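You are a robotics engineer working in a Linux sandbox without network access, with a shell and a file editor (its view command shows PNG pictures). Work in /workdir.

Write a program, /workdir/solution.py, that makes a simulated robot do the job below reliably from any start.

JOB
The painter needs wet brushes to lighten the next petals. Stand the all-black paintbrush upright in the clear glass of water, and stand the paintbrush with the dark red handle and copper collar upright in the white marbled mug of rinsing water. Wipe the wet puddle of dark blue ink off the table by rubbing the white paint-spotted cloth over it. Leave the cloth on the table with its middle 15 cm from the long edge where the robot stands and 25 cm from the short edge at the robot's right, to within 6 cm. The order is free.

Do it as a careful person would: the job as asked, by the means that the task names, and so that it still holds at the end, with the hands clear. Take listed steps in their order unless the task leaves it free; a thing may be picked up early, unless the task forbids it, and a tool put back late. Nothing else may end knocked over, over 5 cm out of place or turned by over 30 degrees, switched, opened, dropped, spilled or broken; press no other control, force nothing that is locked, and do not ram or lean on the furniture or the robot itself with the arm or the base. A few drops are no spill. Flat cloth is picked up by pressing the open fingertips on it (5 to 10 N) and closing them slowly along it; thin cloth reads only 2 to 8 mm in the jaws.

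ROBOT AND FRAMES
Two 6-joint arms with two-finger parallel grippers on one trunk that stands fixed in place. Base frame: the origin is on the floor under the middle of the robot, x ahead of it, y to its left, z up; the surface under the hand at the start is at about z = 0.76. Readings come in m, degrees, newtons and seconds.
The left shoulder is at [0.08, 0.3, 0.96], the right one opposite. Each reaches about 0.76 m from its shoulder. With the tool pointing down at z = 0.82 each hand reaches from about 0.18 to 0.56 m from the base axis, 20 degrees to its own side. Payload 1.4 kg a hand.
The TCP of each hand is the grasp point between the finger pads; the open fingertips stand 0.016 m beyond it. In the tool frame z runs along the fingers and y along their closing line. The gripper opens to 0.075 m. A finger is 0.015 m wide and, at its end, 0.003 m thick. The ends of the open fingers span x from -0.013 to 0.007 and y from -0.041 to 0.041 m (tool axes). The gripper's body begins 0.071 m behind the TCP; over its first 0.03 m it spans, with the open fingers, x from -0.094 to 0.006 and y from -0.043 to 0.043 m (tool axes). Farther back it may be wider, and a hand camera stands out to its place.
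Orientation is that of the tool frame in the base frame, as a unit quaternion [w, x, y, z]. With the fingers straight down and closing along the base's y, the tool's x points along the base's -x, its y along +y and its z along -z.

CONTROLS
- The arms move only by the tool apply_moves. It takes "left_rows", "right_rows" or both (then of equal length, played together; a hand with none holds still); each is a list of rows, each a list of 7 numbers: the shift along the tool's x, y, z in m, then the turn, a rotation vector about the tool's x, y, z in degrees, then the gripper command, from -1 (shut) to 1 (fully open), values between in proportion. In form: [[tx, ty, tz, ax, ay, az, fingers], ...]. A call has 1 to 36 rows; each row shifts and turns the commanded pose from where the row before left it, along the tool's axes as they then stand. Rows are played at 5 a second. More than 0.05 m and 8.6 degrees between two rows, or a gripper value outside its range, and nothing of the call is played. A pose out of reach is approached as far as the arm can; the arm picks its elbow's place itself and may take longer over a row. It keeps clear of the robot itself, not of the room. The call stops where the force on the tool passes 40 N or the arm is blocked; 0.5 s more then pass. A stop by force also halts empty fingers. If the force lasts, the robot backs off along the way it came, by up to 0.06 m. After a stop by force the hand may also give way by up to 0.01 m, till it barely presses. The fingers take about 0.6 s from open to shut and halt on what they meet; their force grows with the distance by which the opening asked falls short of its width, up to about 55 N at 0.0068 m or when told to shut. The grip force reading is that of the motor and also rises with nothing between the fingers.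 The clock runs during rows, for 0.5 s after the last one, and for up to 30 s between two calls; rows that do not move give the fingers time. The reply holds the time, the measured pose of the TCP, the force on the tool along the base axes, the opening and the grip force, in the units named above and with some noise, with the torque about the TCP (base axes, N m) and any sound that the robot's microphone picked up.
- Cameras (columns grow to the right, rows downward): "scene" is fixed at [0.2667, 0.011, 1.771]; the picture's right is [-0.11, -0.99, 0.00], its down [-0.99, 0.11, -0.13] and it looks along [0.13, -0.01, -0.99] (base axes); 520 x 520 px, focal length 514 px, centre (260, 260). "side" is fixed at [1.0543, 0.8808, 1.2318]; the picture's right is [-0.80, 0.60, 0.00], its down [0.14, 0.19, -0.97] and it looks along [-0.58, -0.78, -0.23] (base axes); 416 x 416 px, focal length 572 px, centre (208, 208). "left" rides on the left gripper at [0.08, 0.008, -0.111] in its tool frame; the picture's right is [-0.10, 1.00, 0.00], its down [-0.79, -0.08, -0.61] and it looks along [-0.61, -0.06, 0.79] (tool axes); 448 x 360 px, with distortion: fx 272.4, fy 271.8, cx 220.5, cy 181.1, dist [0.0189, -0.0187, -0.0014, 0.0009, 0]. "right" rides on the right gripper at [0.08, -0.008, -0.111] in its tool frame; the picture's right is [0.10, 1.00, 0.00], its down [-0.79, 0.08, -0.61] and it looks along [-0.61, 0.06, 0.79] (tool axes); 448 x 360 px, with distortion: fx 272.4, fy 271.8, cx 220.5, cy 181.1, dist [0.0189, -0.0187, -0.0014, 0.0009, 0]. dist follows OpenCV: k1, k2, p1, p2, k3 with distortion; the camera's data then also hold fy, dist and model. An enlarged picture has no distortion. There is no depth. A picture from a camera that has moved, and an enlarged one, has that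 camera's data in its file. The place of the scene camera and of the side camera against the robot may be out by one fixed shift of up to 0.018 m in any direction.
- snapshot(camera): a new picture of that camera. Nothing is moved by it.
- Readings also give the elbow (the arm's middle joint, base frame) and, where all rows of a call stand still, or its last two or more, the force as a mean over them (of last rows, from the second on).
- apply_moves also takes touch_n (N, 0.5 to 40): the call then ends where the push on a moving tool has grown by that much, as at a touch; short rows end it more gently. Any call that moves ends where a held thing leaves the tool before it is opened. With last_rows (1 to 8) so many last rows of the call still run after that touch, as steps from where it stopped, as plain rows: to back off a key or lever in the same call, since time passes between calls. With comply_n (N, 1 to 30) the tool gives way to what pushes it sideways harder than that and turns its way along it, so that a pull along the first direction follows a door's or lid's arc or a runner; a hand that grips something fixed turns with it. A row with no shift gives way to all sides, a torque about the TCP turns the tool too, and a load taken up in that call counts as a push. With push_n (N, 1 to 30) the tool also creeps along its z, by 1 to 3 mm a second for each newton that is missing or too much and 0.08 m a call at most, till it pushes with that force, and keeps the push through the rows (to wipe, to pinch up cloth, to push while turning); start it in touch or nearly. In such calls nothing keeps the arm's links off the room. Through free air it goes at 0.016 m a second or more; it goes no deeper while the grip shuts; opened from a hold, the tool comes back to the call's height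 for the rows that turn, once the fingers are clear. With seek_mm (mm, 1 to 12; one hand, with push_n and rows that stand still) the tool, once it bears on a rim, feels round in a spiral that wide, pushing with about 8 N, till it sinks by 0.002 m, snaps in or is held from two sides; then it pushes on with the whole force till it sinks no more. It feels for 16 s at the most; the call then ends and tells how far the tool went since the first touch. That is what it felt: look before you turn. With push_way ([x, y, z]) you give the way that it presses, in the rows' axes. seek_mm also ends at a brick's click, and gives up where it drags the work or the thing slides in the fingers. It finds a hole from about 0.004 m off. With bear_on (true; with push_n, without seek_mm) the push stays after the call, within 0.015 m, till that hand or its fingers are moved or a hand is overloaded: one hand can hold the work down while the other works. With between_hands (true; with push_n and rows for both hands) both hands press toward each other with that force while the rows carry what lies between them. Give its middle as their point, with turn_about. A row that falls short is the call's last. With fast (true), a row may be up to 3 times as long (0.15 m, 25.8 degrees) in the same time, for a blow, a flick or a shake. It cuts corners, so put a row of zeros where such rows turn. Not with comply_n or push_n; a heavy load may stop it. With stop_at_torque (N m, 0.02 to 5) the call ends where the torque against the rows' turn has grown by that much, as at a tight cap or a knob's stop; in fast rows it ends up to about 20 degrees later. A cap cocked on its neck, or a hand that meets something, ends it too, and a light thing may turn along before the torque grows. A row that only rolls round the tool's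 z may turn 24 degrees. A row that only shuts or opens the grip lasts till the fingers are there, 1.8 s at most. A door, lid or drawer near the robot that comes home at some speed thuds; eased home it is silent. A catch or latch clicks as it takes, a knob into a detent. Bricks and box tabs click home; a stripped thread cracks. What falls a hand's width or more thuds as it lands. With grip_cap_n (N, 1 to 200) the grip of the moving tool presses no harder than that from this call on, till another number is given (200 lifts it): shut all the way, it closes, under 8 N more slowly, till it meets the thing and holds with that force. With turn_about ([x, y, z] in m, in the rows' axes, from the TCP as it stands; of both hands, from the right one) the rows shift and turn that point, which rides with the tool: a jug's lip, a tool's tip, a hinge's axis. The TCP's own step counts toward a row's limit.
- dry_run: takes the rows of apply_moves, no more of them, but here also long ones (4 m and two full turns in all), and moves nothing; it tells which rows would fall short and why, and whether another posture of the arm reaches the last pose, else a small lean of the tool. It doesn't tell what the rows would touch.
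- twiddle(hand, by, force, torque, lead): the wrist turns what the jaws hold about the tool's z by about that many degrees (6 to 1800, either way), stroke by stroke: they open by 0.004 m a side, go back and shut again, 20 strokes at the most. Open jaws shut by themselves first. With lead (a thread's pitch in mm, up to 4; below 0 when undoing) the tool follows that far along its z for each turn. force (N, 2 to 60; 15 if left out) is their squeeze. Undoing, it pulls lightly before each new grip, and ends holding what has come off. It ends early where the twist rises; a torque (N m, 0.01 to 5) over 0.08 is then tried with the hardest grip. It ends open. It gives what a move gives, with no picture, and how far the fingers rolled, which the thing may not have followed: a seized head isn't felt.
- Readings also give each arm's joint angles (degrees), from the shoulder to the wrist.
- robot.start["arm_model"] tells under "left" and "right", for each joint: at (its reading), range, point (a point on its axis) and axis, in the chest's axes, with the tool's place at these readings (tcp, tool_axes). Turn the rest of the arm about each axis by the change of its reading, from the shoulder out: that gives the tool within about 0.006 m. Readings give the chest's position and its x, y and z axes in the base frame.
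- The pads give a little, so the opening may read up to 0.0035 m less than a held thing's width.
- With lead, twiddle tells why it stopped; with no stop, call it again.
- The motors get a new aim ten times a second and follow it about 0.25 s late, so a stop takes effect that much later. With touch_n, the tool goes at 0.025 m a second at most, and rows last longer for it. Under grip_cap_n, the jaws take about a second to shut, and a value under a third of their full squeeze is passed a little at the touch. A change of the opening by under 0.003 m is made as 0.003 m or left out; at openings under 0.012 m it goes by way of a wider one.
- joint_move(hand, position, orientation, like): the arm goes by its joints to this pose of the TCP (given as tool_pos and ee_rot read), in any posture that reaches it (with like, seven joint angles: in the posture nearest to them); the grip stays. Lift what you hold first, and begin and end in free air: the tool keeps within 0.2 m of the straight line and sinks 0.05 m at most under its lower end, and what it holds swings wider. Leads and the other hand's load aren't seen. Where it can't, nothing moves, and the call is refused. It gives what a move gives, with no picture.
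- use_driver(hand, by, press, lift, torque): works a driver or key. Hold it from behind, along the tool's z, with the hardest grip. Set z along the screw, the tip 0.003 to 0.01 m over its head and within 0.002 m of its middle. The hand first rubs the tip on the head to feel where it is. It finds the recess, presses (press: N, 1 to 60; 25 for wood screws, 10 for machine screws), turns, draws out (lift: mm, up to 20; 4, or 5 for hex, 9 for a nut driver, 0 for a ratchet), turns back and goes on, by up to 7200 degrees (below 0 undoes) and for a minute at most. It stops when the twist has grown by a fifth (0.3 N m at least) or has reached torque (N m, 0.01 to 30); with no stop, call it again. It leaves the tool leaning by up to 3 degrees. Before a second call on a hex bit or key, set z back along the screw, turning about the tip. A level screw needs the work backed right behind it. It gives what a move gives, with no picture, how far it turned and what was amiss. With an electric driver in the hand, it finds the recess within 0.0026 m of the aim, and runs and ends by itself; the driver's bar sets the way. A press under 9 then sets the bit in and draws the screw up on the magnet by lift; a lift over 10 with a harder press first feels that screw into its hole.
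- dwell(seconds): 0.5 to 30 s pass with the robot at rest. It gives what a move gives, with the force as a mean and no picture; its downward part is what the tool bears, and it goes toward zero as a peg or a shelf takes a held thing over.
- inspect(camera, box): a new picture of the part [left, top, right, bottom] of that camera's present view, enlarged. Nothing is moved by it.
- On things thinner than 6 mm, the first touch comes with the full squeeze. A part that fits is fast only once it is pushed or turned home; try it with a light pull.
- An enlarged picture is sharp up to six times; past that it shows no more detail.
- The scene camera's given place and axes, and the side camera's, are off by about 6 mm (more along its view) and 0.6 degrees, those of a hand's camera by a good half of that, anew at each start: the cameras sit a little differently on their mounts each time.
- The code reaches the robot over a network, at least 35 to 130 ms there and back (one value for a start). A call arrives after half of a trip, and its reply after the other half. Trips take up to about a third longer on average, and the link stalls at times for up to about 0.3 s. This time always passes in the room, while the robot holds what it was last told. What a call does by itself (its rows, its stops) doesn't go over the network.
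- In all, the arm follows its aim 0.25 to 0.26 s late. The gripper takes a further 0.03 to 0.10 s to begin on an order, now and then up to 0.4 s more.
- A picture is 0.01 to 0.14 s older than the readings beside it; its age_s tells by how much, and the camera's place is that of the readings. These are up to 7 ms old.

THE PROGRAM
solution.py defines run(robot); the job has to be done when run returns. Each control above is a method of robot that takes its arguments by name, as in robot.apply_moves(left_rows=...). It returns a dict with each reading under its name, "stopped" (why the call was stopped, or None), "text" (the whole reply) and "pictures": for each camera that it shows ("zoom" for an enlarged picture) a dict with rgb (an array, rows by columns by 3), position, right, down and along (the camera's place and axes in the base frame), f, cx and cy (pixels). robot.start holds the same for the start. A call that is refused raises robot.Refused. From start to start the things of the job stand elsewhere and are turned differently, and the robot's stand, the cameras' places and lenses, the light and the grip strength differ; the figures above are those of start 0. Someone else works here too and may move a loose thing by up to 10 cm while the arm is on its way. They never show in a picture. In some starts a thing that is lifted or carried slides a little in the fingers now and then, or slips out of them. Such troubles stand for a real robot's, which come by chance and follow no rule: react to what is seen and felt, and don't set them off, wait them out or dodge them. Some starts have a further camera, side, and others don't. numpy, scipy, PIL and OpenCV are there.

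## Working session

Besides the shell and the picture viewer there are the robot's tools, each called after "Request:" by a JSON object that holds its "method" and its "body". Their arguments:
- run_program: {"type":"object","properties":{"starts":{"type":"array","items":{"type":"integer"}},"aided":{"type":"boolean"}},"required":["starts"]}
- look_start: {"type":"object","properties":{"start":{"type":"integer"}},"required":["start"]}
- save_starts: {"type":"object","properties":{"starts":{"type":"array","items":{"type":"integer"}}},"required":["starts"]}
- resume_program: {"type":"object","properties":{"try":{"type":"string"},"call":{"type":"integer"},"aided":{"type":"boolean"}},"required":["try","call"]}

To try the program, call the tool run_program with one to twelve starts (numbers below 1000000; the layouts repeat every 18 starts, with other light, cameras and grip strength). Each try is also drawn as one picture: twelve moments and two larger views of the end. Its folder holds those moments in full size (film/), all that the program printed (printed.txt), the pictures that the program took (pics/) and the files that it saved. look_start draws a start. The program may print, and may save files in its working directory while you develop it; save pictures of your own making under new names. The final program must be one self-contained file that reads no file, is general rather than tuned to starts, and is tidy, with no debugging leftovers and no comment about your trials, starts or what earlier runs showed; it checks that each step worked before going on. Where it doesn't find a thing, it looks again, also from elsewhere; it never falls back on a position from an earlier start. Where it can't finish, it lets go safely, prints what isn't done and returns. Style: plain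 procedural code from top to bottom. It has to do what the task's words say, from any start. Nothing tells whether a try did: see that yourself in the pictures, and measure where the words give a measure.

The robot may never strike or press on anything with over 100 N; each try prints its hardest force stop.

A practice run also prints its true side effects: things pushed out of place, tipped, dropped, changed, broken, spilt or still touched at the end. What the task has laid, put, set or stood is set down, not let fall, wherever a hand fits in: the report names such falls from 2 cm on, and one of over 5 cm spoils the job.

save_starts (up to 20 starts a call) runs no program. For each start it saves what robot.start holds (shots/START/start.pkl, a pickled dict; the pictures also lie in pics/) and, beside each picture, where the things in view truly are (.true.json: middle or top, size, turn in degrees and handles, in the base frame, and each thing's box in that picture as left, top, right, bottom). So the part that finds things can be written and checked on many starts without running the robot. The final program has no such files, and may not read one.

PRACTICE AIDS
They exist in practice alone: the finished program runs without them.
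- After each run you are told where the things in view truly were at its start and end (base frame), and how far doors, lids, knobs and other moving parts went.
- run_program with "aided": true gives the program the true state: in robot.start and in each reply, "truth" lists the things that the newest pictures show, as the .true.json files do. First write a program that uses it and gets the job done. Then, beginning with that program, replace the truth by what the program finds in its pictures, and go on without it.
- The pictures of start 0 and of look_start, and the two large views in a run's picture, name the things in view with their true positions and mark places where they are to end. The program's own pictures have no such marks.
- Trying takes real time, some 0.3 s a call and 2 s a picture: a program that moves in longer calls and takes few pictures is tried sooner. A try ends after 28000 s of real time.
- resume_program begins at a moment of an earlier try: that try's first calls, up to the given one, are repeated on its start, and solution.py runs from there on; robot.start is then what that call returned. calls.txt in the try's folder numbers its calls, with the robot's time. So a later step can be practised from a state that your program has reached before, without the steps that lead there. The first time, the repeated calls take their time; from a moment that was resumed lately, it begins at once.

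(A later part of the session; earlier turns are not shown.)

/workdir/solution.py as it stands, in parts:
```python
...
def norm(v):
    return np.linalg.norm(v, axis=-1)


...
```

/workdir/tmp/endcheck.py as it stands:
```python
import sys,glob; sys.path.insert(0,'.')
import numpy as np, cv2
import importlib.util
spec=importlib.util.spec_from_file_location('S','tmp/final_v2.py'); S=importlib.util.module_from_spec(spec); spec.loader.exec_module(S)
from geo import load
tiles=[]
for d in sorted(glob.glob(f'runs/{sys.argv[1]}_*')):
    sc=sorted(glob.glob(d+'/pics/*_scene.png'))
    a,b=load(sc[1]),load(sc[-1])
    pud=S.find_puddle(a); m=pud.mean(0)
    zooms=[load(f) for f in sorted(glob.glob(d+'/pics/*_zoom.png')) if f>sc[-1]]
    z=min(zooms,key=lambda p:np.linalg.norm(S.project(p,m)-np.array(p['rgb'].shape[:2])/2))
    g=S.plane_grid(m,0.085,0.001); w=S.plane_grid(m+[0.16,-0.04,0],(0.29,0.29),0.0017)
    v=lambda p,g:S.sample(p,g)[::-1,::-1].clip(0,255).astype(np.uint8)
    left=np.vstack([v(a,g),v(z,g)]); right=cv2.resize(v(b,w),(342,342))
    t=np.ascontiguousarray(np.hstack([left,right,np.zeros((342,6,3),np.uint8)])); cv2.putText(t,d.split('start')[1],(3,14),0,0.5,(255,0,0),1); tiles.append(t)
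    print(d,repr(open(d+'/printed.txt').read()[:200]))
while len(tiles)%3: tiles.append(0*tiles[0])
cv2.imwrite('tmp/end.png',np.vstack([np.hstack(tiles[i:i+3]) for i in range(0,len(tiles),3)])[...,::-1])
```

View /workdir/tmp/end.png

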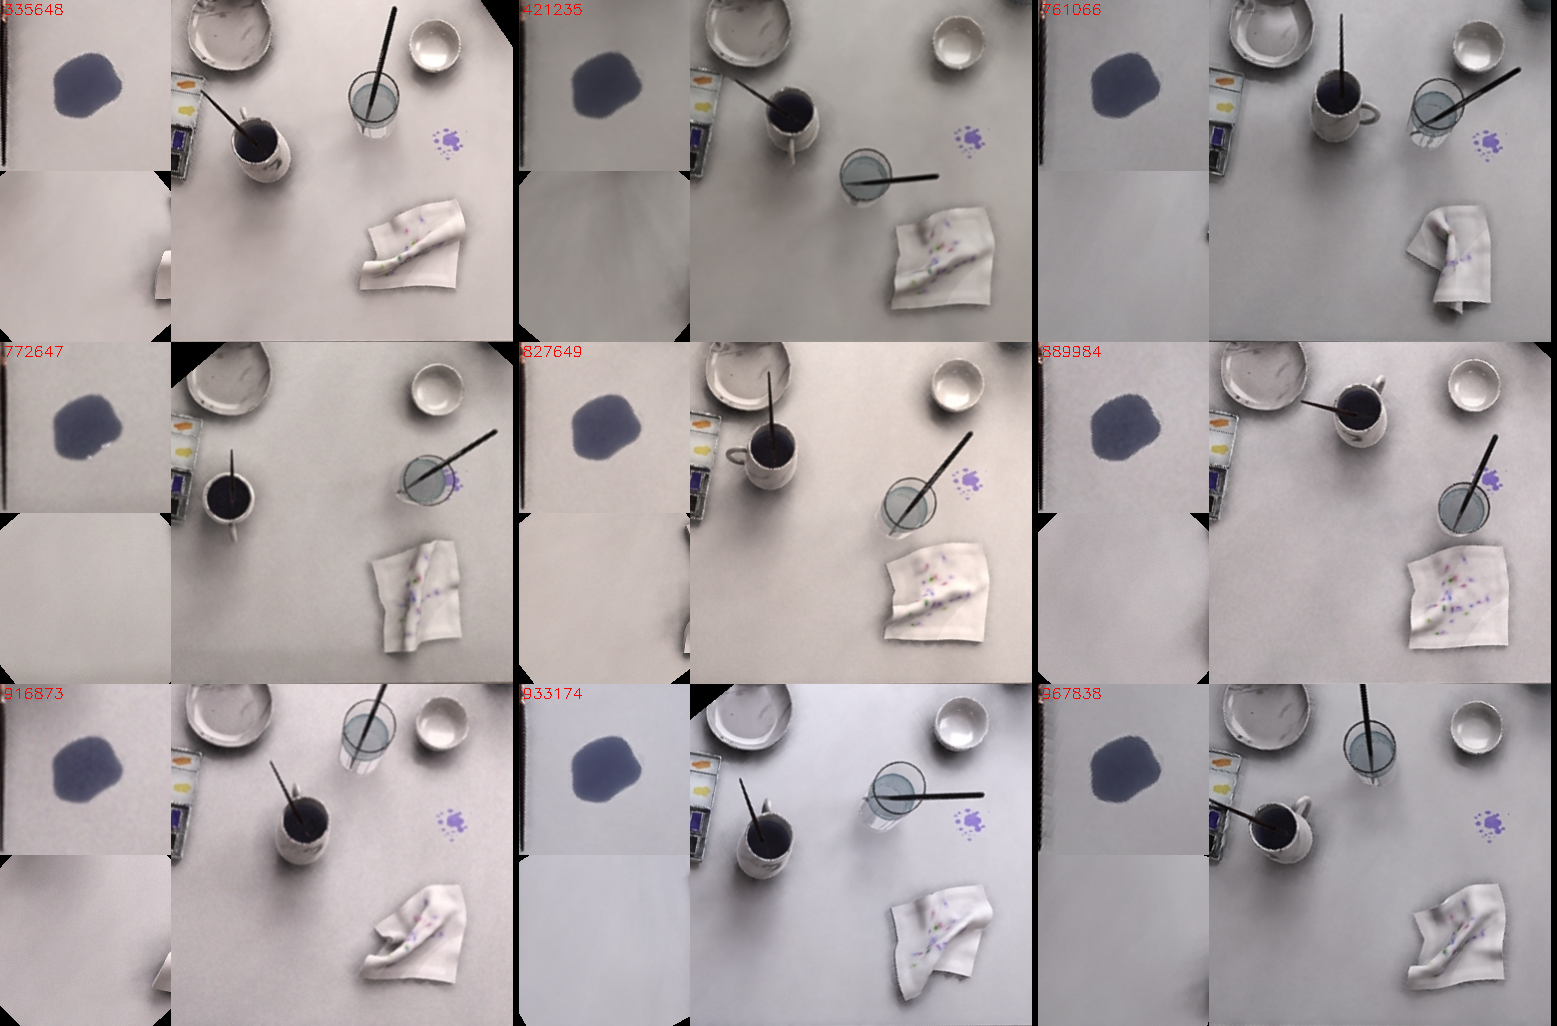

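Request:
{"method": "run_program", "body": {"starts": [211937,609010,503862,217867,535206,591591,403481,633187,933304]}}

```text
start 211937: the program ran to its end; ended at 333 s after 177 calls; force stops 0; side effects: none; picture: runs/040_start211937/film.png
truly, at the start (base frame, m): black round brush middle [0.276, 0.07, 0.764], turned -90.0 degrees; water glass middle [0.51, -0.159, 0.806], turned -172.0 degrees; dark red round brush middle [0.321, 0.0, 0.764], turned -90.0 degrees; marbled mug middle [0.493, 0.022, 0.807], turned 112.0 degrees; blotting cloth middle [0.313, -0.272, 0.763], its own corners [[0.221, -0.193, 0.763], [0.234, -0.36, 0.763], [0.4, -0.349, 0.766], [0.388, -0.183, 0.763]], 100% lying open; white table top [0.675, 0.25, 0.76], turned -90.0 degrees; sap green paint pan middle [0.508, 0.276, 0.766], turned -101.0 degrees; turquoise paint pan middle [0.516, 0.314, 0.766], turned -101.0 degrees; burnt sienna paint pan middle [0.501, 0.238, 0.766], turned -101.0 degrees; ultramarine paint pan middle [0.523, 0.351, 0.766], turned -101.0 degrees; folding palette middle [0.524, 0.253, 0.766], turned -101.0 degrees; blue grey paint pan middle [0.494, 0.2, 0.766], turned -101.0 degrees; orange paint pan middle [0.547, 0.269, 0.766], turned -101.0 degrees; yellow ochre paint pan middle [0.554, 0.306, 0.766], turned -101.0 degrees; scarlet paint pan middle [0.54, 0.231, 0.766], turned -101.0 degrees; lamp black paint pan middle [0.487, 0.162, 0.766], turned -101.0 degrees
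truly, at the end (base frame, m): black round brush middle [0.492, -0.191, 0.859], turned 68.0 degrees; water glass middle [0.51, -0.159, 0.806], turned -172.0 degrees; dark red round brush middle [0.506, 0.035, 0.854], turned 146.0 degrees; marbled mug middle [0.493, 0.022, 0.807], turned 112.0 degrees; blotting cloth middle [0.33, -0.255, 0.768], its own corners [[0.241, -0.173, 0.763], [0.283, -0.331, 0.763], [0.396, -0.344, 0.765], [0.402, -0.184, 0.763]], 78% lying open; white table top [0.675, 0.25, 0.76], turned -90.0 degrees; eraser middle [0.53, 0.52, 0.766], turned -20.0 degrees
truly, parts that move: brush tuft turns from 0 (shut) to 75 (open) degrees: 0 at the start, -0.1 to 0.2 on the way, -0 at the end; brush tuft turns from 0 (shut) to 75 (open) degrees: 0 at the start, 0 to 0 on the way, 0 at the end; brush tuft turns from 0 (shut) to 75 (open) degrees: -0 at the start, -0 to -0 on the way, -0 at the end; brush tuft turns from 0 (shut) to 75 (open) degrees: 0 at the start, 0 to 0 on the way, 0 at the end; brush tuft turns from 0 (shut) to 75 (open) degrees: -0 at the start, -0 to -0 on the way, -0 at the end; brush tuft turns from 0 (shut) to 75 (open) degrees: -0.1 at the start, -0.1 to -0.1 on the way, -0.1 at the end; brush tuft turns from 0 (shut) to 75 (open) degrees: -0 at the start, -0 to -0 on the way, -0 at the end; brush tuft turns from 0 (shut) to 75 (open) degrees: -0 at the start, -0 to -0 on the way, -0 at the end

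start 609010: the program ran to its end; ended at 232 s after 140 calls; force stops 0; side effects: none; picture: runs/040_start609010/film.png
truly, at the start (base frame, m): black round brush middle [0.326, 0.12, 0.764], turned -90.0 degrees; water glass middle [0.548, -0.187, 0.806], turned 134.0 degrees; dark red round brush middle [0.371, 0.05, 0.764], turned -90.0 degrees; marbled mug middle [0.592, 0.019, 0.807], turned -40.0 degrees; blotting cloth middle [0.363, -0.222, 0.763], its own corners [[0.271, -0.143, 0.763], [0.284, -0.31, 0.763], [0.45, -0.299, 0.766], [0.438, -0.133, 0.763]], 100% lying open; white table top [0.725, 0.3, 0.76], turned -90.0 degrees; burnt sienna paint pan middle [0.551, 0.288, 0.766], turned -101.0 degrees; blue grey paint pan middle [0.544, 0.25, 0.766], turned -101.0 degrees; sap green paint pan middle [0.558, 0.326, 0.766], turned -101.0 degrees; lamp black paint pan middle [0.537, 0.212, 0.766], turned -101.0 degrees; turquoise paint pan middle [0.566, 0.364, 0.766], turned -101.0 degrees; folding palette middle [0.574, 0.303, 0.766], turned -101.0 degrees; brush tuft middle [0.426, 0.12, 0.764], turned to -0.0 degrees (shut 0.0, open 75.0); scarlet paint pan middle [0.59, 0.281, 0.766], turned -101.0 degrees; rose paint pan middle [0.582, 0.243, 0.766], turned -101.0 degrees; orange paint pan middle [0.597, 0.319, 0.766], turned -101.0 degrees
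truly, at the end (base frame, m): black round brush middle [0.582, -0.201, 0.858], turned 89.0 degrees; water glass middle [0.548, -0.187, 0.806], turned 134.0 degrees; dark red round brush middle [0.608, 0.031, 0.853], turned 115.0 degrees; marbled mug middle [0.592, 0.019, 0.807], turned -39.0 degrees; blotting cloth middle [0.372, -0.2, 0.767], its own corners [[0.274, -0.182, 0.764], [0.3, -0.262, 0.763], [0.466, -0.253, 0.766], [0.384, -0.134, 0.763]], 66% lying open; white table top [0.725, 0.3, 0.76], turned -90.0 degrees; eraser middle [0.58, 0.57, 0.766], turned -20.0 degrees
truly, parts that move: brush tuft turns from 0 (shut) to 75 (open) degrees: -0 at the start, -0.1 to 57.8 on the way, 0.2 at the end; brush tuft turns from 0 (shut) to 75 (open) degrees: 0 at the start, 0 to 0 on the way, 0 at the end; brush tuft turns from 0 (shut) to 75 (open) degrees: -0 at the start, -0 to -0 on the way, -0 at the end; brush tuft turns from 0 (shut) to 75 (open) degrees: 0 at the start, 0 to 0 on the way, 0 at the end; brush tuft turns from 0 (shut) to 75 (open) degrees: 0 at the start, 0 to 0 on the way, 0 at the end; brush tuft turns from 0 (shut) to 75 (open) degrees: -0 at the start, -0 to -0 on the way, -0 at the end; brush tuft turns from 0 (shut) to 75 (open) degrees: -0.1 at the start, -0.1 to -0.1 on the way, -0.1 at the end; brush tuft turns from 0 (shut) to 75 (open) degrees: -0.1 at the start, -0.1 to -0.1 on the way, -0.1 at the end

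start 503862: the program ran to its end; ended at 280 s after 152 calls; force stops 0; side effects: none; picture: runs/040_start503862/film.png
truly, at the start (base frame, m): black round brush middle [0.276, 0.12, 0.764], turned -90.0 degrees; water glass middle [0.603, -0.114, 0.806], turned -146.0 degrees; dark red round brush middle [0.321, 0.05, 0.764], turned -90.0 degrees; marbled mug middle [0.543, 0.094, 0.807], turned -152.0 degrees; blotting cloth middle [0.313, -0.222, 0.763], its own corners [[0.221, -0.143, 0.763], [0.234, -0.31, 0.763], [0.4, -0.299, 0.766], [0.388, -0.133, 0.763]], 100% lying open; white table top [0.675, 0.3, 0.76], turned -90.0 degrees; burnt sienna paint pan middle [0.501, 0.288, 0.766], turned -101.0 degrees; blue grey paint pan middle [0.494, 0.25, 0.766], turned -101.0 degrees; sap green paint pan middle [0.508, 0.326, 0.766], turned -101.0 degrees; lamp black paint pan middle [0.487, 0.212, 0.766], turned -101.0 degrees; folding palette middle [0.524, 0.303, 0.766], turned -101.0 degrees; turquoise paint pan middle [0.516, 0.364, 0.766], turned -101.0 degrees; scarlet paint pan middle [0.54, 0.281, 0.766], turned -101.0 degrees; rose paint pan middle [0.532, 0.243, 0.766], turned -101.0 degrees; orange paint pan middle [0.547, 0.319, 0.766], turned -101.0 degrees; violet paint pan middle [0.525, 0.205, 0.766], turned -101.0 degrees
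truly, at the end (base frame, m): black round brush middle [0.601, -0.151, 0.859], turned 131.0 degrees; water glass middle [0.603, -0.114, 0.806], turned -146.0 degrees; dark red round brush middle [0.582, 0.114, 0.853], turned 140.0 degrees; marbled mug middle [0.543, 0.094, 0.807], turned -152.0 degrees; blotting cloth middle [0.33, -0.215, 0.765], its own corners [[0.233, -0.148, 0.763], [0.27, -0.311, 0.764], [0.426, -0.267, 0.766], [0.383, -0.126, 0.763]], 91% lying open; white table top [0.675, 0.3, 0.76], turned -90.0 degrees; eraser middle [0.53, 0.57, 0.766], turned -20.0 degrees; ultramarine paint pan middle [0.523, 0.401, 0.766], turned -101.0 degrees; turquoise paint pan middle [0.516, 0.364, 0.766], turned -101.0 degrees; sap green paint pan middle [0.508, 0.326, 0.766], turned -101.0 degrees; lemon yellow paint pan middle [0.561, 0.394, 0.766], turned -101.0 degrees; yellow ochre paint pan middle [0.554, 0.356, 0.766], turned -101.0 degrees; burnt sienna paint pan middle [0.501, 0.288, 0.766], turned -101.0 degrees
truly, parts that move: brush tuft turns from 0 (shut) to 75 (open) degrees: -0 at the start, -0.1 to -0 on the way, -0.1 at the end; brush tuft turns from 0 (shut) to 75 (open) degrees: 0 at the start, 0 to 0 on the way, 0 at the end; brush tuft turns from 0 (shut) to 75 (open) degrees: -0 at the start, -0 to -0 on the way, -0 at the end; brush tuft turns from 0 (shut) to 75 (open) degrees: -0 at the start, -0 to -0 on the way, -0 at the end; brush tuft turns from 0 (shut) to 75 (open) degrees: -0 at the start, -0 to -0 on the way, -0 at the end; brush tuft turns from 0 (shut) to 75 (open) degrees: -0 at the start, -0 to -0 on the way, -0 at the end; brush tuft turns from 0 (shut) to 75 (open) degrees: -0.1 at the start, -0.1 to -0.1 on the way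, -0.1 at the end; brush tuft turns from 0 (shut) to 75 (open) degrees: -0.1 at the start, -0.1 to -0.1 on the way, -0.1 at the end

start 217867: the program ran to its end; ended at 245 s after 128 calls; force stops 0; side effects: none; picture: runs/040_start217867/film.png
truly, at the start (base frame, m): black round brush middle [0.326, 0.07, 0.764], turned -90.0 degrees; water glass middle [0.678, -0.09, 0.806], turned -148.0 degrees; dark red round brush middle [0.371, 0.0, 0.764], turned -90.0 degrees; marbled mug middle [0.531, 0.046, 0.807], turned 86.0 degrees; blotting cloth middle [0.363, -0.272, 0.763], its own corners [[0.271, -0.193, 0.763], [0.284, -0.36, 0.763], [0.45, -0.349, 0.766], [0.438, -0.183, 0.763]], 100% lying open; white table top [0.725, 0.25, 0.76], turned -90.0 degrees; sap green paint pan middle [0.558, 0.276, 0.766], turned -101.0 degrees; burnt sienna paint pan middle [0.551, 0.238, 0.766], turned -101.0 degrees; turquoise paint pan middle [0.566, 0.314, 0.766], turned -101.0 degrees; blue grey paint pan middle [0.544, 0.2, 0.766], turned -101.0 degrees; ultramarine paint pan middle [0.573, 0.351, 0.766], turned -101.0 degrees; folding palette middle [0.574, 0.253, 0.766], turned -101.0 degrees; lamp black paint pan middle [0.537, 0.162, 0.766], turned -101.0 degrees; orange paint pan middle [0.597, 0.269, 0.766], turned -101.0 degrees; scarlet paint pan middle [0.59, 0.231, 0.766], turned -101.0 degrees; yellow ochre paint pan middle [0.604, 0.306, 0.766], turned -101.0 degrees
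truly, at the end (base frame, m): black round brush middle [0.675, -0.126, 0.859], turned 112.0 degrees; water glass middle [0.678, -0.09, 0.806], turned -148.0 degrees; dark red round brush middle [0.544, 0.055, 0.853], turned 166.0 degrees; marbled mug middle [0.531, 0.046, 0.807], turned 86.0 degrees; blotting cloth middle [0.369, -0.254, 0.766], its own corners [[0.279, -0.175, 0.763], [0.301, -0.339, 0.763], [0.457, -0.327, 0.765], [0.431, -0.176, 0.763]], 91% lying open; white table top [0.725, 0.25, 0.76], turned -90.0 degrees; eraser middle [0.58, 0.52, 0.766], turned -20.0 degrees; graphite pencil middle [0.59, 0.595, 0.764], turned 4.0 degrees
truly, parts that move: brush tuft turns from 0 (shut) to 75 (open) degrees: -0 at the start, -12.7 to 75 on the way, -12.7 at the end; brush tuft turns from 0 (shut) to 75 (open) degrees: 0 at the start, 0 to 0 on the way, 0 at the end; brush tuft turns from 0 (shut) to 75 (open) degrees: -0 at the start, -0 to -0 on the way, -0 at the end; brush tuft turns from 0 (shut) to 75 (open) degrees: -0 at the start, -0 to -0 on the way, -0 at the end; brush tuft turns from 0 (shut) to 75 (open) degrees: -0 at the start, -0 to -0 on the way, -0 at the end; brush tuft turns from 0 (shut) to 75 (open) degrees: -0.1 at the start, -0.1 to -0.1 on the way, -0.1 at the end; brush tuft turns from 0 (shut) to 75 (open) degrees: -0 at the start, -0 to -0 on the way, -0 at the end; brush tuft turns from 0 (shut) to 75 (open) degrees: -0 at the start, -0 to -0 on the way, -0 at the end

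start 535206: the program ran to its end; ended at 249 s after 138 calls; force stops 0; side effects: none; picture: runs/040_start535206/film.png
truly, at the start (base frame, m): black round brush middle [0.326, 0.12, 0.764], turned -90.0 degrees; water glass middle [0.58, -0.154, 0.806], turned -123.0 degrees; dark red round brush middle [0.371, 0.05, 0.764], turned -90.0 degrees; marbled mug middle [0.542, 0.077, 0.807], turned -21.0 degrees; blotting cloth middle [0.363, -0.222, 0.763], its own corners [[0.271, -0.143, 0.763], [0.284, -0.31, 0.763], [0.45, -0.299, 0.766], [0.438, -0.133, 0.763]], 100% lying open; burnt sienna paint pan middle [0.551, 0.288, 0.766], turned -101.0 degrees; blue grey paint pan middle [0.544, 0.25, 0.766], turned -101.0 degrees; sap green paint pan middle [0.558, 0.326, 0.766], turned -101.0 degrees; lamp black paint pan middle [0.537, 0.212, 0.766], turned -101.0 degrees; folding palette middle [0.574, 0.303, 0.766], turned -101.0 degrees; turquoise paint pan middle [0.566, 0.364, 0.766], turned -101.0 degrees; brush tuft middle [0.426, 0.12, 0.764], turned to -0.0 degrees (shut 0.0, open 75.0); scarlet paint pan middle [0.59, 0.281, 0.766], turned -101.0 degrees; rose paint pan middle [0.582, 0.243, 0.766], turned -101.0 degrees; orange paint pan middle [0.597, 0.319, 0.766], turned -101.0 degrees; ultramarine paint pan middle [0.573, 0.401, 0.766], turned -101.0 degrees
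truly, at the end (base frame, m): black round brush middle [0.599, -0.123, 0.859], turned 136.0 degrees; water glass middle [0.58, -0.154, 0.806], turned -123.0 degrees; dark red round brush middle [0.528, 0.111, 0.853], turned 154.0 degrees; marbled mug middle [0.542, 0.078, 0.807], turned -21.0 degrees; blotting cloth middle [0.379, -0.202, 0.765], its own corners [[0.291, -0.118, 0.763], [0.301, -0.284, 0.763], [0.465, -0.28, 0.766], [0.445, -0.123, 0.763]], 95% lying open; eraser middle [0.58, 0.57, 0.766], turned -20.0 degrees; ultramarine paint pan middle [0.573, 0.401, 0.766], turned -101.0 degrees
truly, parts that move: brush tuft turns from 0 (shut) to 75 (open) degrees: -0 at the start, -0 to 0.1 on the way, 0.1 at the end; brush tuft turns from 0 (shut) to 75 (open) degrees: 0 at the start, 0 to 0 on the way, 0 at the end; brush tuft turns from 0 (shut) to 75 (open) degrees: -0 at the start, -0 to -0 on the way, -0 at the end; brush tuft turns from 0 (shut) to 75 (open) degrees: 0 at the start, 0 to 0 on the way, 0 at the end; brush tuft turns from 0 (shut) to 75 (open) degrees: 0 at the start, 0 to 0 on the way, 0 at the end; brush tuft turns from 0 (shut) to 75 (open) degrees: -0 at the start, -0 to -0 on the way, -0 at the end; brush tuft turns from 0 (shut) to 75 (open) degrees: 0.1 at the start, 0.1 to 0.1 on the way, 0.1 at the end; brush tuft turns from 0 (shut) to 75 (open) degrees: 0.1 at the start, 0.1 to 0.1 on the way, 0.1 at the end

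start 591591: the program ran to its end; ended at 243 s after 129 calls; force stops 0; side effects: none; picture: runs/040_start591591/film.png
truly, at the start (base frame, m): black round brush middle [0.326, 0.07, 0.764], turned -90.0 degrees; water glass middle [0.596, -0.202, 0.806], turned 173.0 degrees; dark red round brush middle [0.371, 0.0, 0.764], turned -90.0 degrees; marbled mug middle [0.654, -0.082, 0.807], turned -172.0 degrees; blotting cloth middle [0.363, -0.272, 0.763], its own corners [[0.271, -0.193, 0.763], [0.284, -0.36, 0.763], [0.45, -0.349, 0.766], [0.438, -0.183, 0.763]], 100% lying open; white table top [0.725, 0.25, 0.76], turned -90.0 degrees; sap green paint pan middle [0.558, 0.276, 0.766], turned -101.0 degrees; burnt sienna paint pan middle [0.551, 0.238, 0.766], turned -101.0 degrees; turquoise paint pan middle [0.566, 0.314, 0.766], turned -101.0 degrees; blue grey paint pan middle [0.544, 0.2, 0.766], turned -101.0 degrees; ultramarine paint pan middle [0.573, 0.351, 0.766], turned -101.0 degrees; folding palette middle [0.574, 0.253, 0.766], turned -101.0 degrees; lamp black paint pan middle [0.537, 0.162, 0.766], turned -101.0 degrees; orange paint pan middle [0.597, 0.269, 0.766], turned -101.0 degrees; scarlet paint pan middle [0.59, 0.231, 0.766], turned -101.0 degrees; yellow ochre paint pan middle [0.604, 0.306, 0.766], turned -101.0 degrees
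truly, at the end (base frame, m): black round brush middle [0.614, -0.234, 0.859], turned 47.0 degrees; water glass middle [0.596, -0.202, 0.806], turned 173.0 degrees; dark red round brush middle [0.697, -0.087, 0.852], turned 96.0 degrees; marbled mug middle [0.654, -0.082, 0.807], turned -172.0 degrees; blotting cloth middle [0.383, -0.254, 0.766], its own corners [[0.284, -0.206, 0.763], [0.329, -0.349, 0.763], [0.482, -0.296, 0.766], [0.431, -0.166, 0.763]], 84% lying open; white table top [0.725, 0.25, 0.76], turned -90.0 degrees; eraser middle [0.58, 0.52, 0.766], turned -20.0 degrees
truly, parts that move: brush tuft turns from 0 (shut) to 75 (open) degrees: -0 at the start, -12.2 to -0 on the way, -12.2 at the end; brush tuft turns from 0 (shut) to 75 (open) degrees: 0 at the start, 0 to 0 on the way, 0 at the end; brush tuft turns from 0 (shut) to 75 (open) degrees: -0 at the start, -0 to -0 on the way, -0 at the end; brush tuft turns from 0 (shut) to 75 (open) degrees: 0 at the start, 0 to 0 on the way, 0 at the end; brush tuft turns from 0 (shut) to 75 (open) degrees: -0 at the start, -0 to -0 on the way, -0 at the end; brush tuft turns from 0 (shut) to 75 (open) degrees: -0 at the start, -0 to -0 on the way, -0 at the end; brush tuft turns from 0 (shut) to 75 (open) degrees: 0 at the start, 0 to 0 on the way, 0 at the end; brush tuft turns from 0 (shut) to 75 (open) degrees: -0 at the start, -0 to -0 on the way, -0 at the end

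start 403481: the program ran to its end; ended at 240 s after 125 calls; force stops 0; side effects: none; picture: runs/040_start403481/film.png
truly, at the start (base frame, m): black round brush middle [0.376, 0.12, 0.764], turned -90.0 degrees; water glass middle [0.681, -0.07, 0.806], turned -84.0 degrees; dark red round brush middle [0.421, 0.05, 0.764], turned -90.0 degrees; marbled mug middle [0.653, 0.066, 0.807], turned -79.0 degrees; blotting cloth middle [0.413, -0.222, 0.763], its own corners [[0.321, -0.143, 0.763], [0.334, -0.31, 0.763], [0.5, -0.299, 0.766], [0.488, -0.133, 0.763]], 100% lying open; white table top [0.775, 0.3, 0.76], turned -90.0 degrees; brush tuft middle [0.476, 0.12, 0.764], turned to -0.0 degrees (shut 0.0, open 75.0); blue grey paint pan middle [0.594, 0.25, 0.766], turned -101.0 degrees; burnt sienna paint pan middle [0.601, 0.288, 0.766], turned -101.0 degrees; lamp black paint pan middle [0.587, 0.212, 0.766], turned -101.0 degrees; sap green paint pan middle [0.608, 0.326, 0.766], turned -101.0 degrees; turquoise paint pan middle [0.616, 0.364, 0.766], turned -101.0 degrees; folding palette middle [0.624, 0.303, 0.766], turned -101.0 degrees; rose paint pan middle [0.632, 0.243, 0.766], turned -101.0 degrees; scarlet paint pan middle [0.64, 0.281, 0.766], turned -101.0 degrees; violet paint pan middle [0.625, 0.205, 0.766], turned -101.0 degrees
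truly, at the end (base frame, m): black round brush middle [0.715, -0.082, 0.859], turned 138.0 degrees; water glass middle [0.681, -0.07, 0.806], turned -84.0 degrees; dark red round brush middle [0.665, 0.105, 0.853], turned 126.0 degrees; marbled mug middle [0.653, 0.066, 0.807], turned -79.0 degrees; blotting cloth middle [0.422, -0.205, 0.77], its own corners [[0.341, -0.122, 0.764], [0.345, -0.27, 0.763], [0.51, -0.273, 0.764], [0.493, -0.157, 0.763]], 75% lying open; white table top [0.775, 0.3, 0.76], turned -90.0 degrees
truly, parts that move: brush tuft turns from 0 (shut) to 75 (open) degrees: -0 at the start, -0 to -0 on the way, -0 at the end; brush tuft turns from 0 (shut) to 75 (open) degrees: 0 at the start, 0 to 0 on the way, 0 at the end; brush tuft turns from 0 (shut) to 75 (open) degrees: -0 at the start, -0 to -0 on the way, -0 at the end; brush tuft turns from 0 (shut) to 75 (open) degrees: 0 at the start, 0 to 0 on the way, 0 at the end; brush tuft turns from 0 (shut) to 75 (open) degrees: 0 at the start, 0 to 0 on the way, 0 at the end; brush tuft turns from 0 (shut) to 75 (open) degrees: -0 at the start, -0 to -0 on the way, -0 at the end; brush tuft turns from 0 (shut) to 75 (open) degrees: 0.1 at the start, 0.1 to 0.1 on the way, 0.1 at the end; brush tuft turns from 0 (shut) to 75 (open) degrees: 0.1 at the start, 0.1 to 0.1 on the way, 0.1 at the end

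start 633187: the program ran to its end; ended at 259 s after 129 calls; force stops 0; side effects: none; picture: runs/040_start633187/film.png
truly, at the start (base frame, m): black round brush middle [0.326, 0.07, 0.764], turned -90.0 degrees; water glass middle [0.552, -0.212, 0.806], turned -65.0 degrees; dark red round brush middle [0.371, 0.0, 0.764], turned -90.0 degrees; marbled mug middle [0.604, 0.023, 0.807], turned -80.0 degrees; blotting cloth middle [0.363, -0.272, 0.763], its own corners [[0.271, -0.193, 0.763], [0.284, -0.36, 0.763], [0.45, -0.349, 0.766], [0.438, -0.183, 0.763]], 100% lying open; white table top [0.725, 0.25, 0.76], turned -90.0 degrees; sap green paint pan middle [0.558, 0.276, 0.766], turned -101.0 degrees; burnt sienna paint pan middle [0.551, 0.238, 0.766], turned -101.0 degrees; turquoise paint pan middle [0.566, 0.314, 0.766], turned -101.0 degrees; blue grey paint pan middle [0.544, 0.2, 0.766], turned -101.0 degrees; ultramarine paint pan middle [0.573, 0.351, 0.766], turned -101.0 degrees; folding palette middle [0.574, 0.253, 0.766], turned -101.0 degrees; lamp black paint pan middle [0.537, 0.162, 0.766], turned -101.0 degrees; orange paint pan middle [0.597, 0.269, 0.766], turned -101.0 degrees; scarlet paint pan middle [0.59, 0.231, 0.766], turned -101.0 degrees; yellow ochre paint pan middle [0.604, 0.306, 0.766], turned -101.0 degrees
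truly, at the end (base frame, m): black round brush middle [0.588, -0.215, 0.858], turned 125.0 degrees; water glass middle [0.552, -0.212, 0.806], turned -65.0 degrees; dark red round brush middle [0.629, 0.036, 0.853], turned 114.0 degrees; marbled mug middle [0.604, 0.023, 0.807], turned -80.0 degrees; blotting cloth middle [0.377, -0.271, 0.765], its own corners [[0.295, -0.192, 0.763], [0.308, -0.359, 0.763], [0.468, -0.333, 0.765], [0.423, -0.181, 0.763]], 89% lying open; white table top [0.725, 0.25, 0.76], turned -90.0 degrees; eraser middle [0.58, 0.52, 0.766], turned -20.0 degrees
truly, parts that move: brush tuft turns from 0 (shut) to 75 (open) degrees: -0 at the start, -2.1 to 75 on the way, -2.1 at the end; brush tuft turns from 0 (shut) to 75 (open) degrees: 0 at the start, 0 to 0 on the way, 0 at the end; brush tuft turns from 0 (shut) to 75 (open) degrees: -0 at the start, -0 to -0 on the way, -0 at the end; brush tuft turns from 0 (shut) to 75 (open) degrees: 0 at the start, 0 to 0 on the way, 0 at the end; brush tuft turns from 0 (shut) to 75 (open) degrees: -0 at the start, -0 to -0 on the way, -0 at the end; brush tuft turns from 0 (shut) to 75 (open) degrees: -0.1 at the start, -0.1 to -0.1 on the way, -0.1 at the end; brush tuft turns from 0 (shut) to 75 (open) degrees: -0.1 at the start, -0.1 to -0.1 on the way, -0.1 at the end; brush tuft turns from 0 (shut) to 75 (open) degrees: -0.1 at the start, -0.1 to -0.1 on the way, -0.1 at the end

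start 933304: the program ran to its end; ended at 259 s after 131 calls; force stops 0; side effects: none; picture: runs/040_start933304/film.png
truly, at the start (base frame, m): black round brush middle [0.326, 0.17, 0.764], turned -90.0 degrees; water glass middle [0.597, -0.078, 0.806], turned 112.0 degrees; dark red round brush middle [0.371, 0.1, 0.764], turned -90.0 degrees; marbled mug middle [0.531, 0.137, 0.807], turned 73.0 degrees; blotting cloth middle [0.363, -0.172, 0.763], its own corners [[0.271, -0.093, 0.763], [0.284, -0.26, 0.763], [0.45, -0.249, 0.766], [0.438, -0.083, 0.763]], 100% lying open; white table top [0.725, 0.35, 0.76], turned -90.0 degrees; brush tuft middle [0.426, 0.17, 0.764], turned to -0.0 degrees (shut 0.0, open 75.0); lamp black paint pan middle [0.537, 0.262, 0.766], turned -101.0 degrees; blue grey paint pan middle [0.544, 0.3, 0.766], turned -101.0 degrees; burnt sienna paint pan middle [0.551, 0.338, 0.766], turned -101.0 degrees; sap green paint pan middle [0.558, 0.376, 0.766], turned -101.0 degrees; violet paint pan middle [0.575, 0.255, 0.766], turned -101.0 degrees; rose paint pan middle [0.582, 0.293, 0.766], turned -101.0 degrees; folding palette middle [0.574, 0.353, 0.766], turned -101.0 degrees; scarlet paint pan middle [0.59, 0.331, 0.766], turned -101.0 degrees; turquoise paint pan middle [0.566, 0.414, 0.766], turned -101.0 degrees
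truly, at the end (base frame, m): black round brush middle [0.623, -0.103, 0.859], turned 95.0 degrees; water glass middle [0.597, -0.078, 0.806], turned 112.0 degrees; dark red round brush middle [0.554, 0.125, 0.853], turned 115.0 degrees; marbled mug middle [0.531, 0.137, 0.807], turned 73.0 degrees; blotting cloth middle [0.382, -0.148, 0.767], its own corners [[0.302, -0.062, 0.775], [0.31, -0.224, 0.763], [0.474, -0.22, 0.766], [0.426, -0.064, 0.763]], 86% lying open; white table top [0.725, 0.35, 0.76], turned -90.0 degrees; turquoise paint pan middle [0.566, 0.414, 0.766], turned -101.0 degrees; sap green paint pan middle [0.558, 0.376, 0.766], turned -101.0 degrees
truly, parts that move: brush tuft turns from 0 (shut) to 75 (open) degrees: -0 at the start, -0 to 3.6 on the way, 3.6 at the end; brush tuft turns from 0 (shut) to 75 (open) degrees: 0 at the start, 0 to 0 on the way, 0 at the end; brush tuft turns from 0 (shut) to 75 (open) degrees: -0 at the start, -0 to -0 on the way, -0 at the end; brush tuft turns from 0 (shut) to 75 (open) degrees: 0 at the start, 0 to 0 on the way, 0 at the end; brush tuft turns from 0 (shut) to 75 (open) degrees: -0 at the start, -0 to -0 on the way, -0 at the end; brush tuft turns from 0 (shut) to 75 (open) degrees: -0.1 at the start, -0.1 to -0.1 on the way, -0.1 at the end; brush tuft turns from 0 (shut) to 75 (open) degrees: -0.1 at the start, -0.1 to -0.1 on the way, -0.1 at the end; brush tuft turns from 0 (shut) to 75 (open) degrees: -0.1 at the start, -0.1 to -0.1 on the way, -0.1 at the end
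```

```bash
cd /workdir && python3 tmp/endcheck.py 040; python3 - <<'E'
import cv2,numpy as np
d='runs/039_start761066/pics/'
im=[cv2.resize(cv2.imread(d+n),(400,322) if 'right' in n else (322,322)) for n in('023_zoom.png','029_right.png','044_zoom.png','050_right.png')]
cv2.imwrite('tmp/a.png',np.hstack(im))
end={211937:((.313,-.272),(.33,-.255)),609010:((.363,-.222),(.372,-.2)),503862:((.313,-.222),(.33,-.215)),217867:((.363,-.272),(.369,-.254)),535206:((.363,-.222),(.379,-.202)),591591:((.363,-.272),(.383,-.254)),403481:((.413,-.222),(.422,-.205)),633187:((.363,-.272),(.377,-.271)),933304:((.363,-.172),(.382,-.148))}
print({k:round(100*float(np.linalg.norm(np.array(a)+[.017,.022]-b)),1) for k,(a,b) in end.items()})
E
cmp solution.py tmp/final_v3.py && cmp solution.py runs/040_start933304/solution.py && echo same
```

```text
runs/040_start211937 ''
runs/040_start217867 ''
runs/040_start403481 ''
runs/040_start503862 ''
runs/040_start535206 ''
runs/040_start591591 ''
runs/040_start609010 ''
runs/040_start633187 ''
runs/040_start933304 ''
{211937: 0.5, 609010: 0.8, 503862: 1.5, 217867: 1.2, 535206: 0.2, 591591: 0.5, 403481: 0.9, 633187: 2.1, 933304: 0.3}
same
```

View /workdir/tmp/end.png

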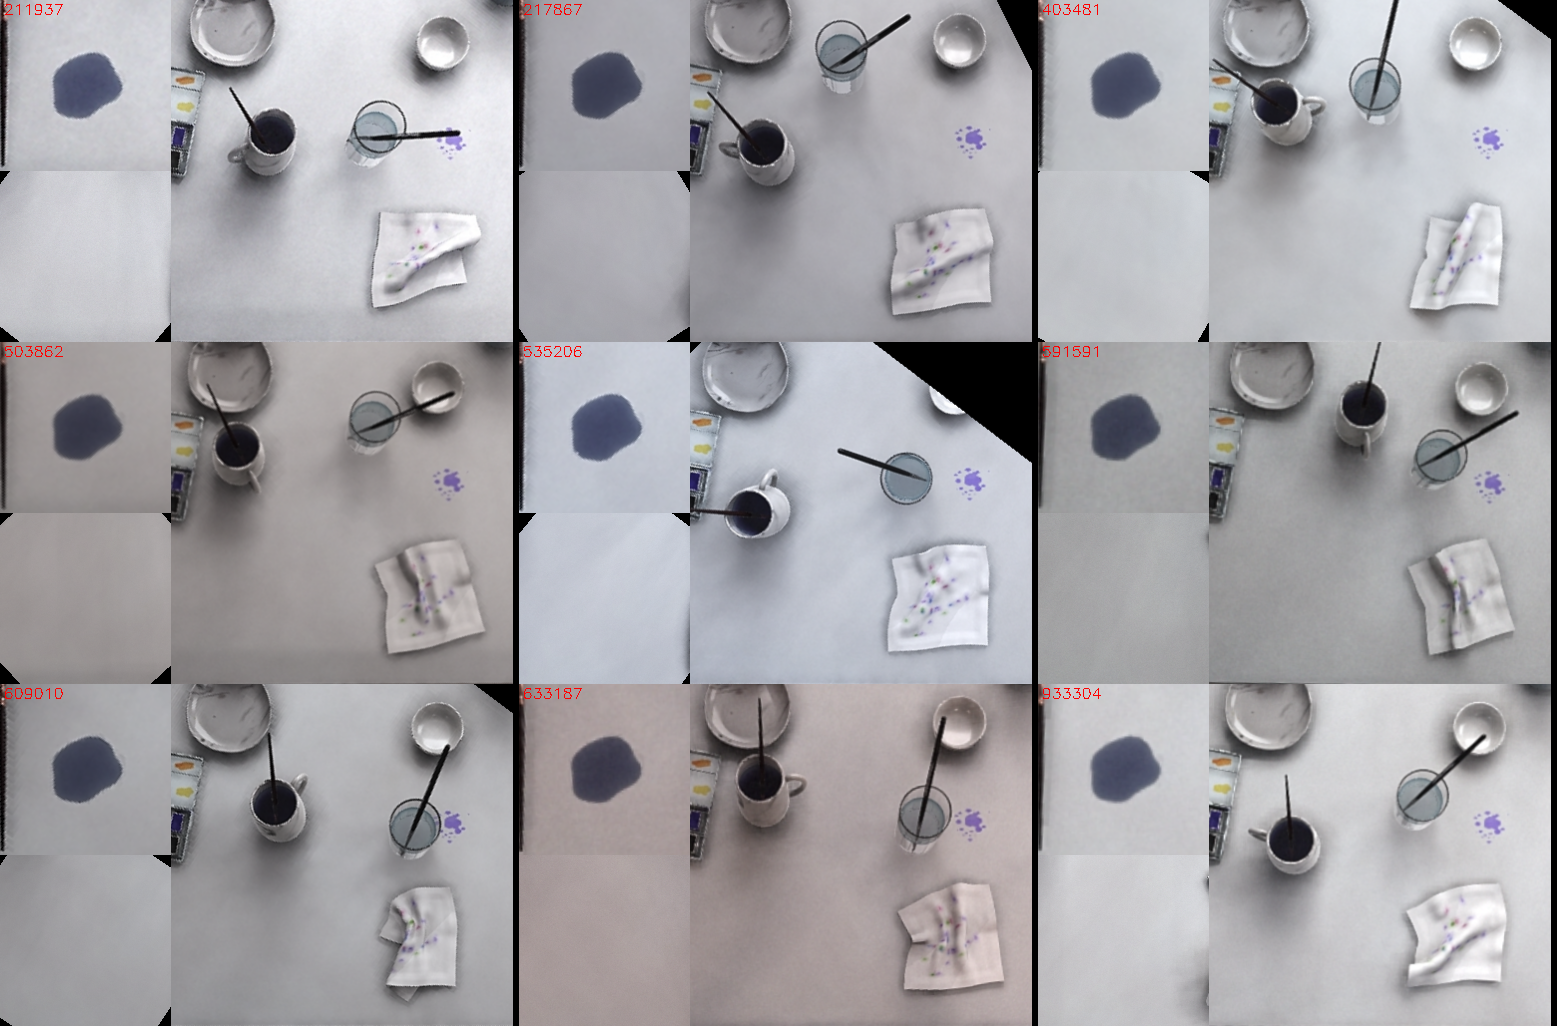

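View /workdir/tmp/a.png

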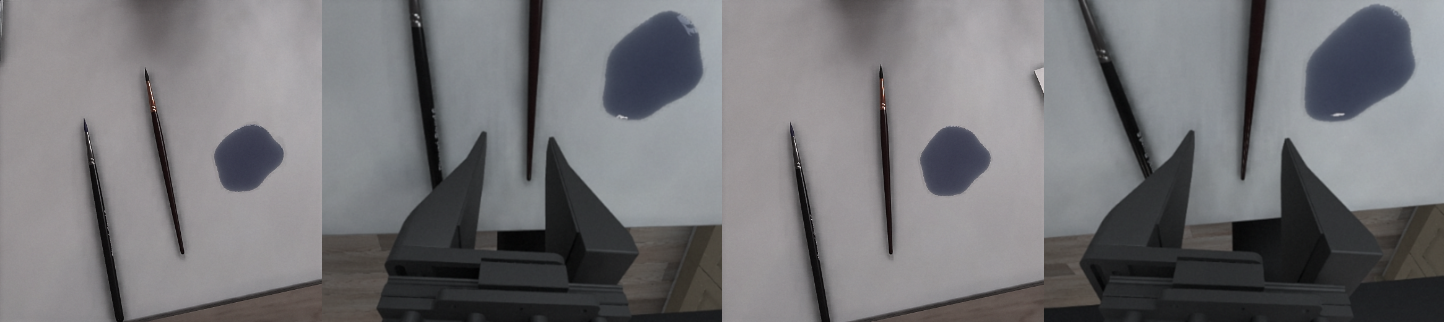

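```bash
cd /workdir && cat > solution.py <<'E'
def run(robot):
    for r in (robot.start, robot.snapshot(camera="right")):
        print({k: r[k] for k in r if k.startswith("right") or k == "stopped"})
        print([(t["centre"], t.get("yaw"), t.get("tilt")) for t in r.get("truth") or [] if "dark red" in t["name"]])
E
```

```text
(no output)
```

Request:
{"method": "resume_program", "body": {"try": "039_start761066", "call": 26, "aided": true}}

```text
start 761066: the program ran to its end; ended at 54 s after 1 calls; force stops 0; side effects: none; picture: runs/041_start761066/film.png
truly, at the start (base frame, m): black round brush middle [0.326, 0.12, 0.764], turned -90.0 degrees; water glass middle [0.594, -0.149, 0.806], turned -28.0 degrees; dark red round brush middle [0.371, 0.05, 0.764], turned -90.0 degrees; marbled mug middle [0.602, -0.007, 0.807], turned -104.0 degrees; blotting cloth middle [0.363, -0.222, 0.763], its own corners [[0.271, -0.143, 0.763], [0.284, -0.31, 0.763], [0.45, -0.299, 0.766], [0.438, -0.133, 0.763]], 100% lying open; white table top [0.725, 0.3, 0.76], turned -90.0 degrees; burnt sienna paint pan middle [0.551, 0.288, 0.766], turned -101.0 degrees; blue grey paint pan middle [0.544, 0.25, 0.766], turned -101.0 degrees; sap green paint pan middle [0.558, 0.326, 0.766], turned -101.0 degrees; lamp black paint pan middle [0.537, 0.212, 0.766], turned -101.0 degrees; folding palette middle [0.574, 0.303, 0.766], turned -101.0 degrees; turquoise paint pan middle [0.566, 0.364, 0.766], turned -101.0 degrees; brush tuft middle [0.426, 0.12, 0.764], turned to -0.0 degrees (shut 0.0, open 75.0); scarlet paint pan middle [0.59, 0.281, 0.766], turned -101.0 degrees; rose paint pan middle [0.582, 0.243, 0.766], turned -101.0 degrees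; orange paint pan middle [0.597, 0.319, 0.766], turned -101.0 degrees
truly, at the end (base frame, m): black round brush middle [0.326, 0.12, 0.764], turned -90.0 degrees; water glass middle [0.594, -0.149, 0.806], turned -28.0 degrees; dark red round brush middle [0.371, 0.05, 0.764], turned -90.0 degrees; marbled mug middle [0.602, -0.007, 0.807], turned -104.0 degrees; blotting cloth middle [0.363, -0.222, 0.763], its own corners [[0.271, -0.143, 0.763], [0.284, -0.31, 0.763], [0.45, -0.299, 0.766], [0.438, -0.133, 0.763]], 100% lying open; white table top [0.725, 0.3, 0.76], turned -90.0 degrees; brush tuft middle [0.426, 0.12, 0.764], turned to -0.0 degrees (shut 0.0, open 75.0); lamp black paint pan middle [0.537, 0.212, 0.766], turned -101.0 degrees; violet paint pan middle [0.575, 0.205, 0.766], turned -101.0 degrees; blue grey paint pan middle [0.544, 0.25, 0.766], turned -101.0 degrees; rose paint pan middle [0.582, 0.243, 0.766], turned -101.0 degrees; burnt sienna paint pan middle [0.551, 0.288, 0.766], turned -101.0 degrees; scarlet paint pan middle [0.59, 0.281, 0.766], turned -101.0 degrees; folding palette middle [0.574, 0.303, 0.766], turned -101.0 degrees; sap green paint pan middle [0.558, 0.326, 0.766], turned -101.0 degrees; orange paint pan middle [0.597, 0.319, 0.766], turned -101.0 degrees
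truly, parts that move: brush tuft turns from 0 (shut) to 75 (open) degrees: -0 at the start, -0 to -0 on the way, -0 at the end
{'stopped': None, 'right_tool_pos': [0.3295, 0.0516, 0.7775], 'right_ee_rot': [0.01, 0.993, -0.051, 0.105], 'right_ft_force': [-2.7, -2.8, 5.2], 'right_mean force': [-2.35, -2.27, 3.95], 'right_ft_torque': [0.09, 0.0, -0.02], 'right_grip_width': 0.0377, 'right_finger_force': 0.1, 'right_joint angles': [62.0, 42.9, 0.0, 96.9, 36.1, 101.4, -112.5], 'right_elbow': [0.1539, -0.1238, 1.1533], "right joints allow a turn about the tool's z of": [240.0, 0.0]}
[([0.371, 0.05, 0.764], -90.0, 89)]
{'stopped': None}
[([0.371, 0.05, 0.764], -90.0, 89)]
```

Request:
{"method": "resume_program", "body": {"try": "039_start761066", "call": 28, "aided": true}}

```text
start 761066: the program ran to its end; ended at 59 s after 1 calls; force stops 0; side effects: brush red is still touched; picture: runs/042_start761066/film.png
truly, at the start (base frame, m): black round brush middle [0.326, 0.12, 0.764], turned -90.0 degrees; water glass middle [0.594, -0.149, 0.806], turned -28.0 degrees; dark red round brush middle [0.371, 0.05, 0.764], turned -90.0 degrees; marbled mug middle [0.602, -0.007, 0.807], turned -104.0 degrees; blotting cloth middle [0.363, -0.222, 0.763], its own corners [[0.271, -0.143, 0.763], [0.284, -0.31, 0.763], [0.45, -0.299, 0.766], [0.438, -0.133, 0.763]], 100% lying open; white table top [0.725, 0.3, 0.76], turned -90.0 degrees; burnt sienna paint pan middle [0.551, 0.288, 0.766], turned -101.0 degrees; blue grey paint pan middle [0.544, 0.25, 0.766], turned -101.0 degrees; sap green paint pan middle [0.558, 0.326, 0.766], turned -101.0 degrees; lamp black paint pan middle [0.537, 0.212, 0.766], turned -101.0 degrees; folding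 palette middle [0.574, 0.303, 0.766], turned -101.0 degrees; turquoise paint pan middle [0.566, 0.364, 0.766], turned -101.0 degrees; brush tuft middle [0.426, 0.12, 0.764], turned to -0.0 degrees (shut 0.0, open 75.0); scarlet paint pan middle [0.59, 0.281, 0.766], turned -101.0 degrees; rose paint pan middle [0.582, 0.243, 0.766], turned -101.0 degrees; orange paint pan middle [0.597, 0.319, 0.766], turned -101.0 degrees
truly, at the end (base frame, m): black round brush middle [0.326, 0.12, 0.764], turned -90.0 degrees; water glass middle [0.594, -0.149, 0.806], turned -28.0 degrees; dark red round brush middle [0.376, 0.057, 0.764], turned -92.0 degrees; marbled mug middle [0.602, -0.007, 0.807], turned -104.0 degrees; blotting cloth middle [0.363, -0.222, 0.763], its own corners [[0.271, -0.143, 0.763], [0.284, -0.31, 0.763], [0.45, -0.299, 0.766], [0.438, -0.133, 0.763]], 100% lying open; white table top [0.725, 0.3, 0.76], turned -90.0 degrees; lamp black paint pan middle [0.537, 0.212, 0.766], turned -101.0 degrees; violet paint pan middle [0.575, 0.205, 0.766], turned -101.0 degrees; blue grey paint pan middle [0.544, 0.25, 0.766], turned -101.0 degrees; rose paint pan middle [0.582, 0.243, 0.766], turned -101.0 degrees; burnt sienna paint pan middle [0.551, 0.288, 0.766], turned -101.0 degrees; scarlet paint pan middle [0.59, 0.281, 0.766], turned -101.0 degrees; folding palette middle [0.574, 0.303, 0.766], turned -101.0 degrees; sap green paint pan middle [0.558, 0.326, 0.766], turned -101.0 degrees; orange paint pan middle [0.597, 0.319, 0.766], turned -101.0 degrees; turquoise paint pan middle [0.566, 0.364, 0.766], turned -101.0 degrees
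truly, parts that move: brush tuft turns from 0 (shut) to 75 (open) degrees: -0 at the start, -0 to -0 on the way, -0 at the end
{'stopped': None, 'right_tool_pos': [0.3377, 0.062, 0.7815], 'right_ee_rot': [-0.008, 0.991, -0.052, 0.12], 'right_ft_force': [0.1, 1.5, 3.7], 'right_mean force': [-0.17, 1.19, 3.92], 'right_ft_torque': [-0.07, -0.01, -0.08], 'right_grip_width': 0.0, 'right_finger_force': 9.7, 'right_joint angles': [61.9, 43.2, 0.0, 96.1, 33.9, 102.0, -112.9], 'right_elbow': [0.1539, -0.1228, 1.1533], "right joints allow a turn about the tool's z of": [240.0, 0.0]}
[([0.376, 0.057, 0.764], -92.0, 89)]
{'stopped': None}
[([0.376, 0.057, 0.764], -92.0, 89)]
```

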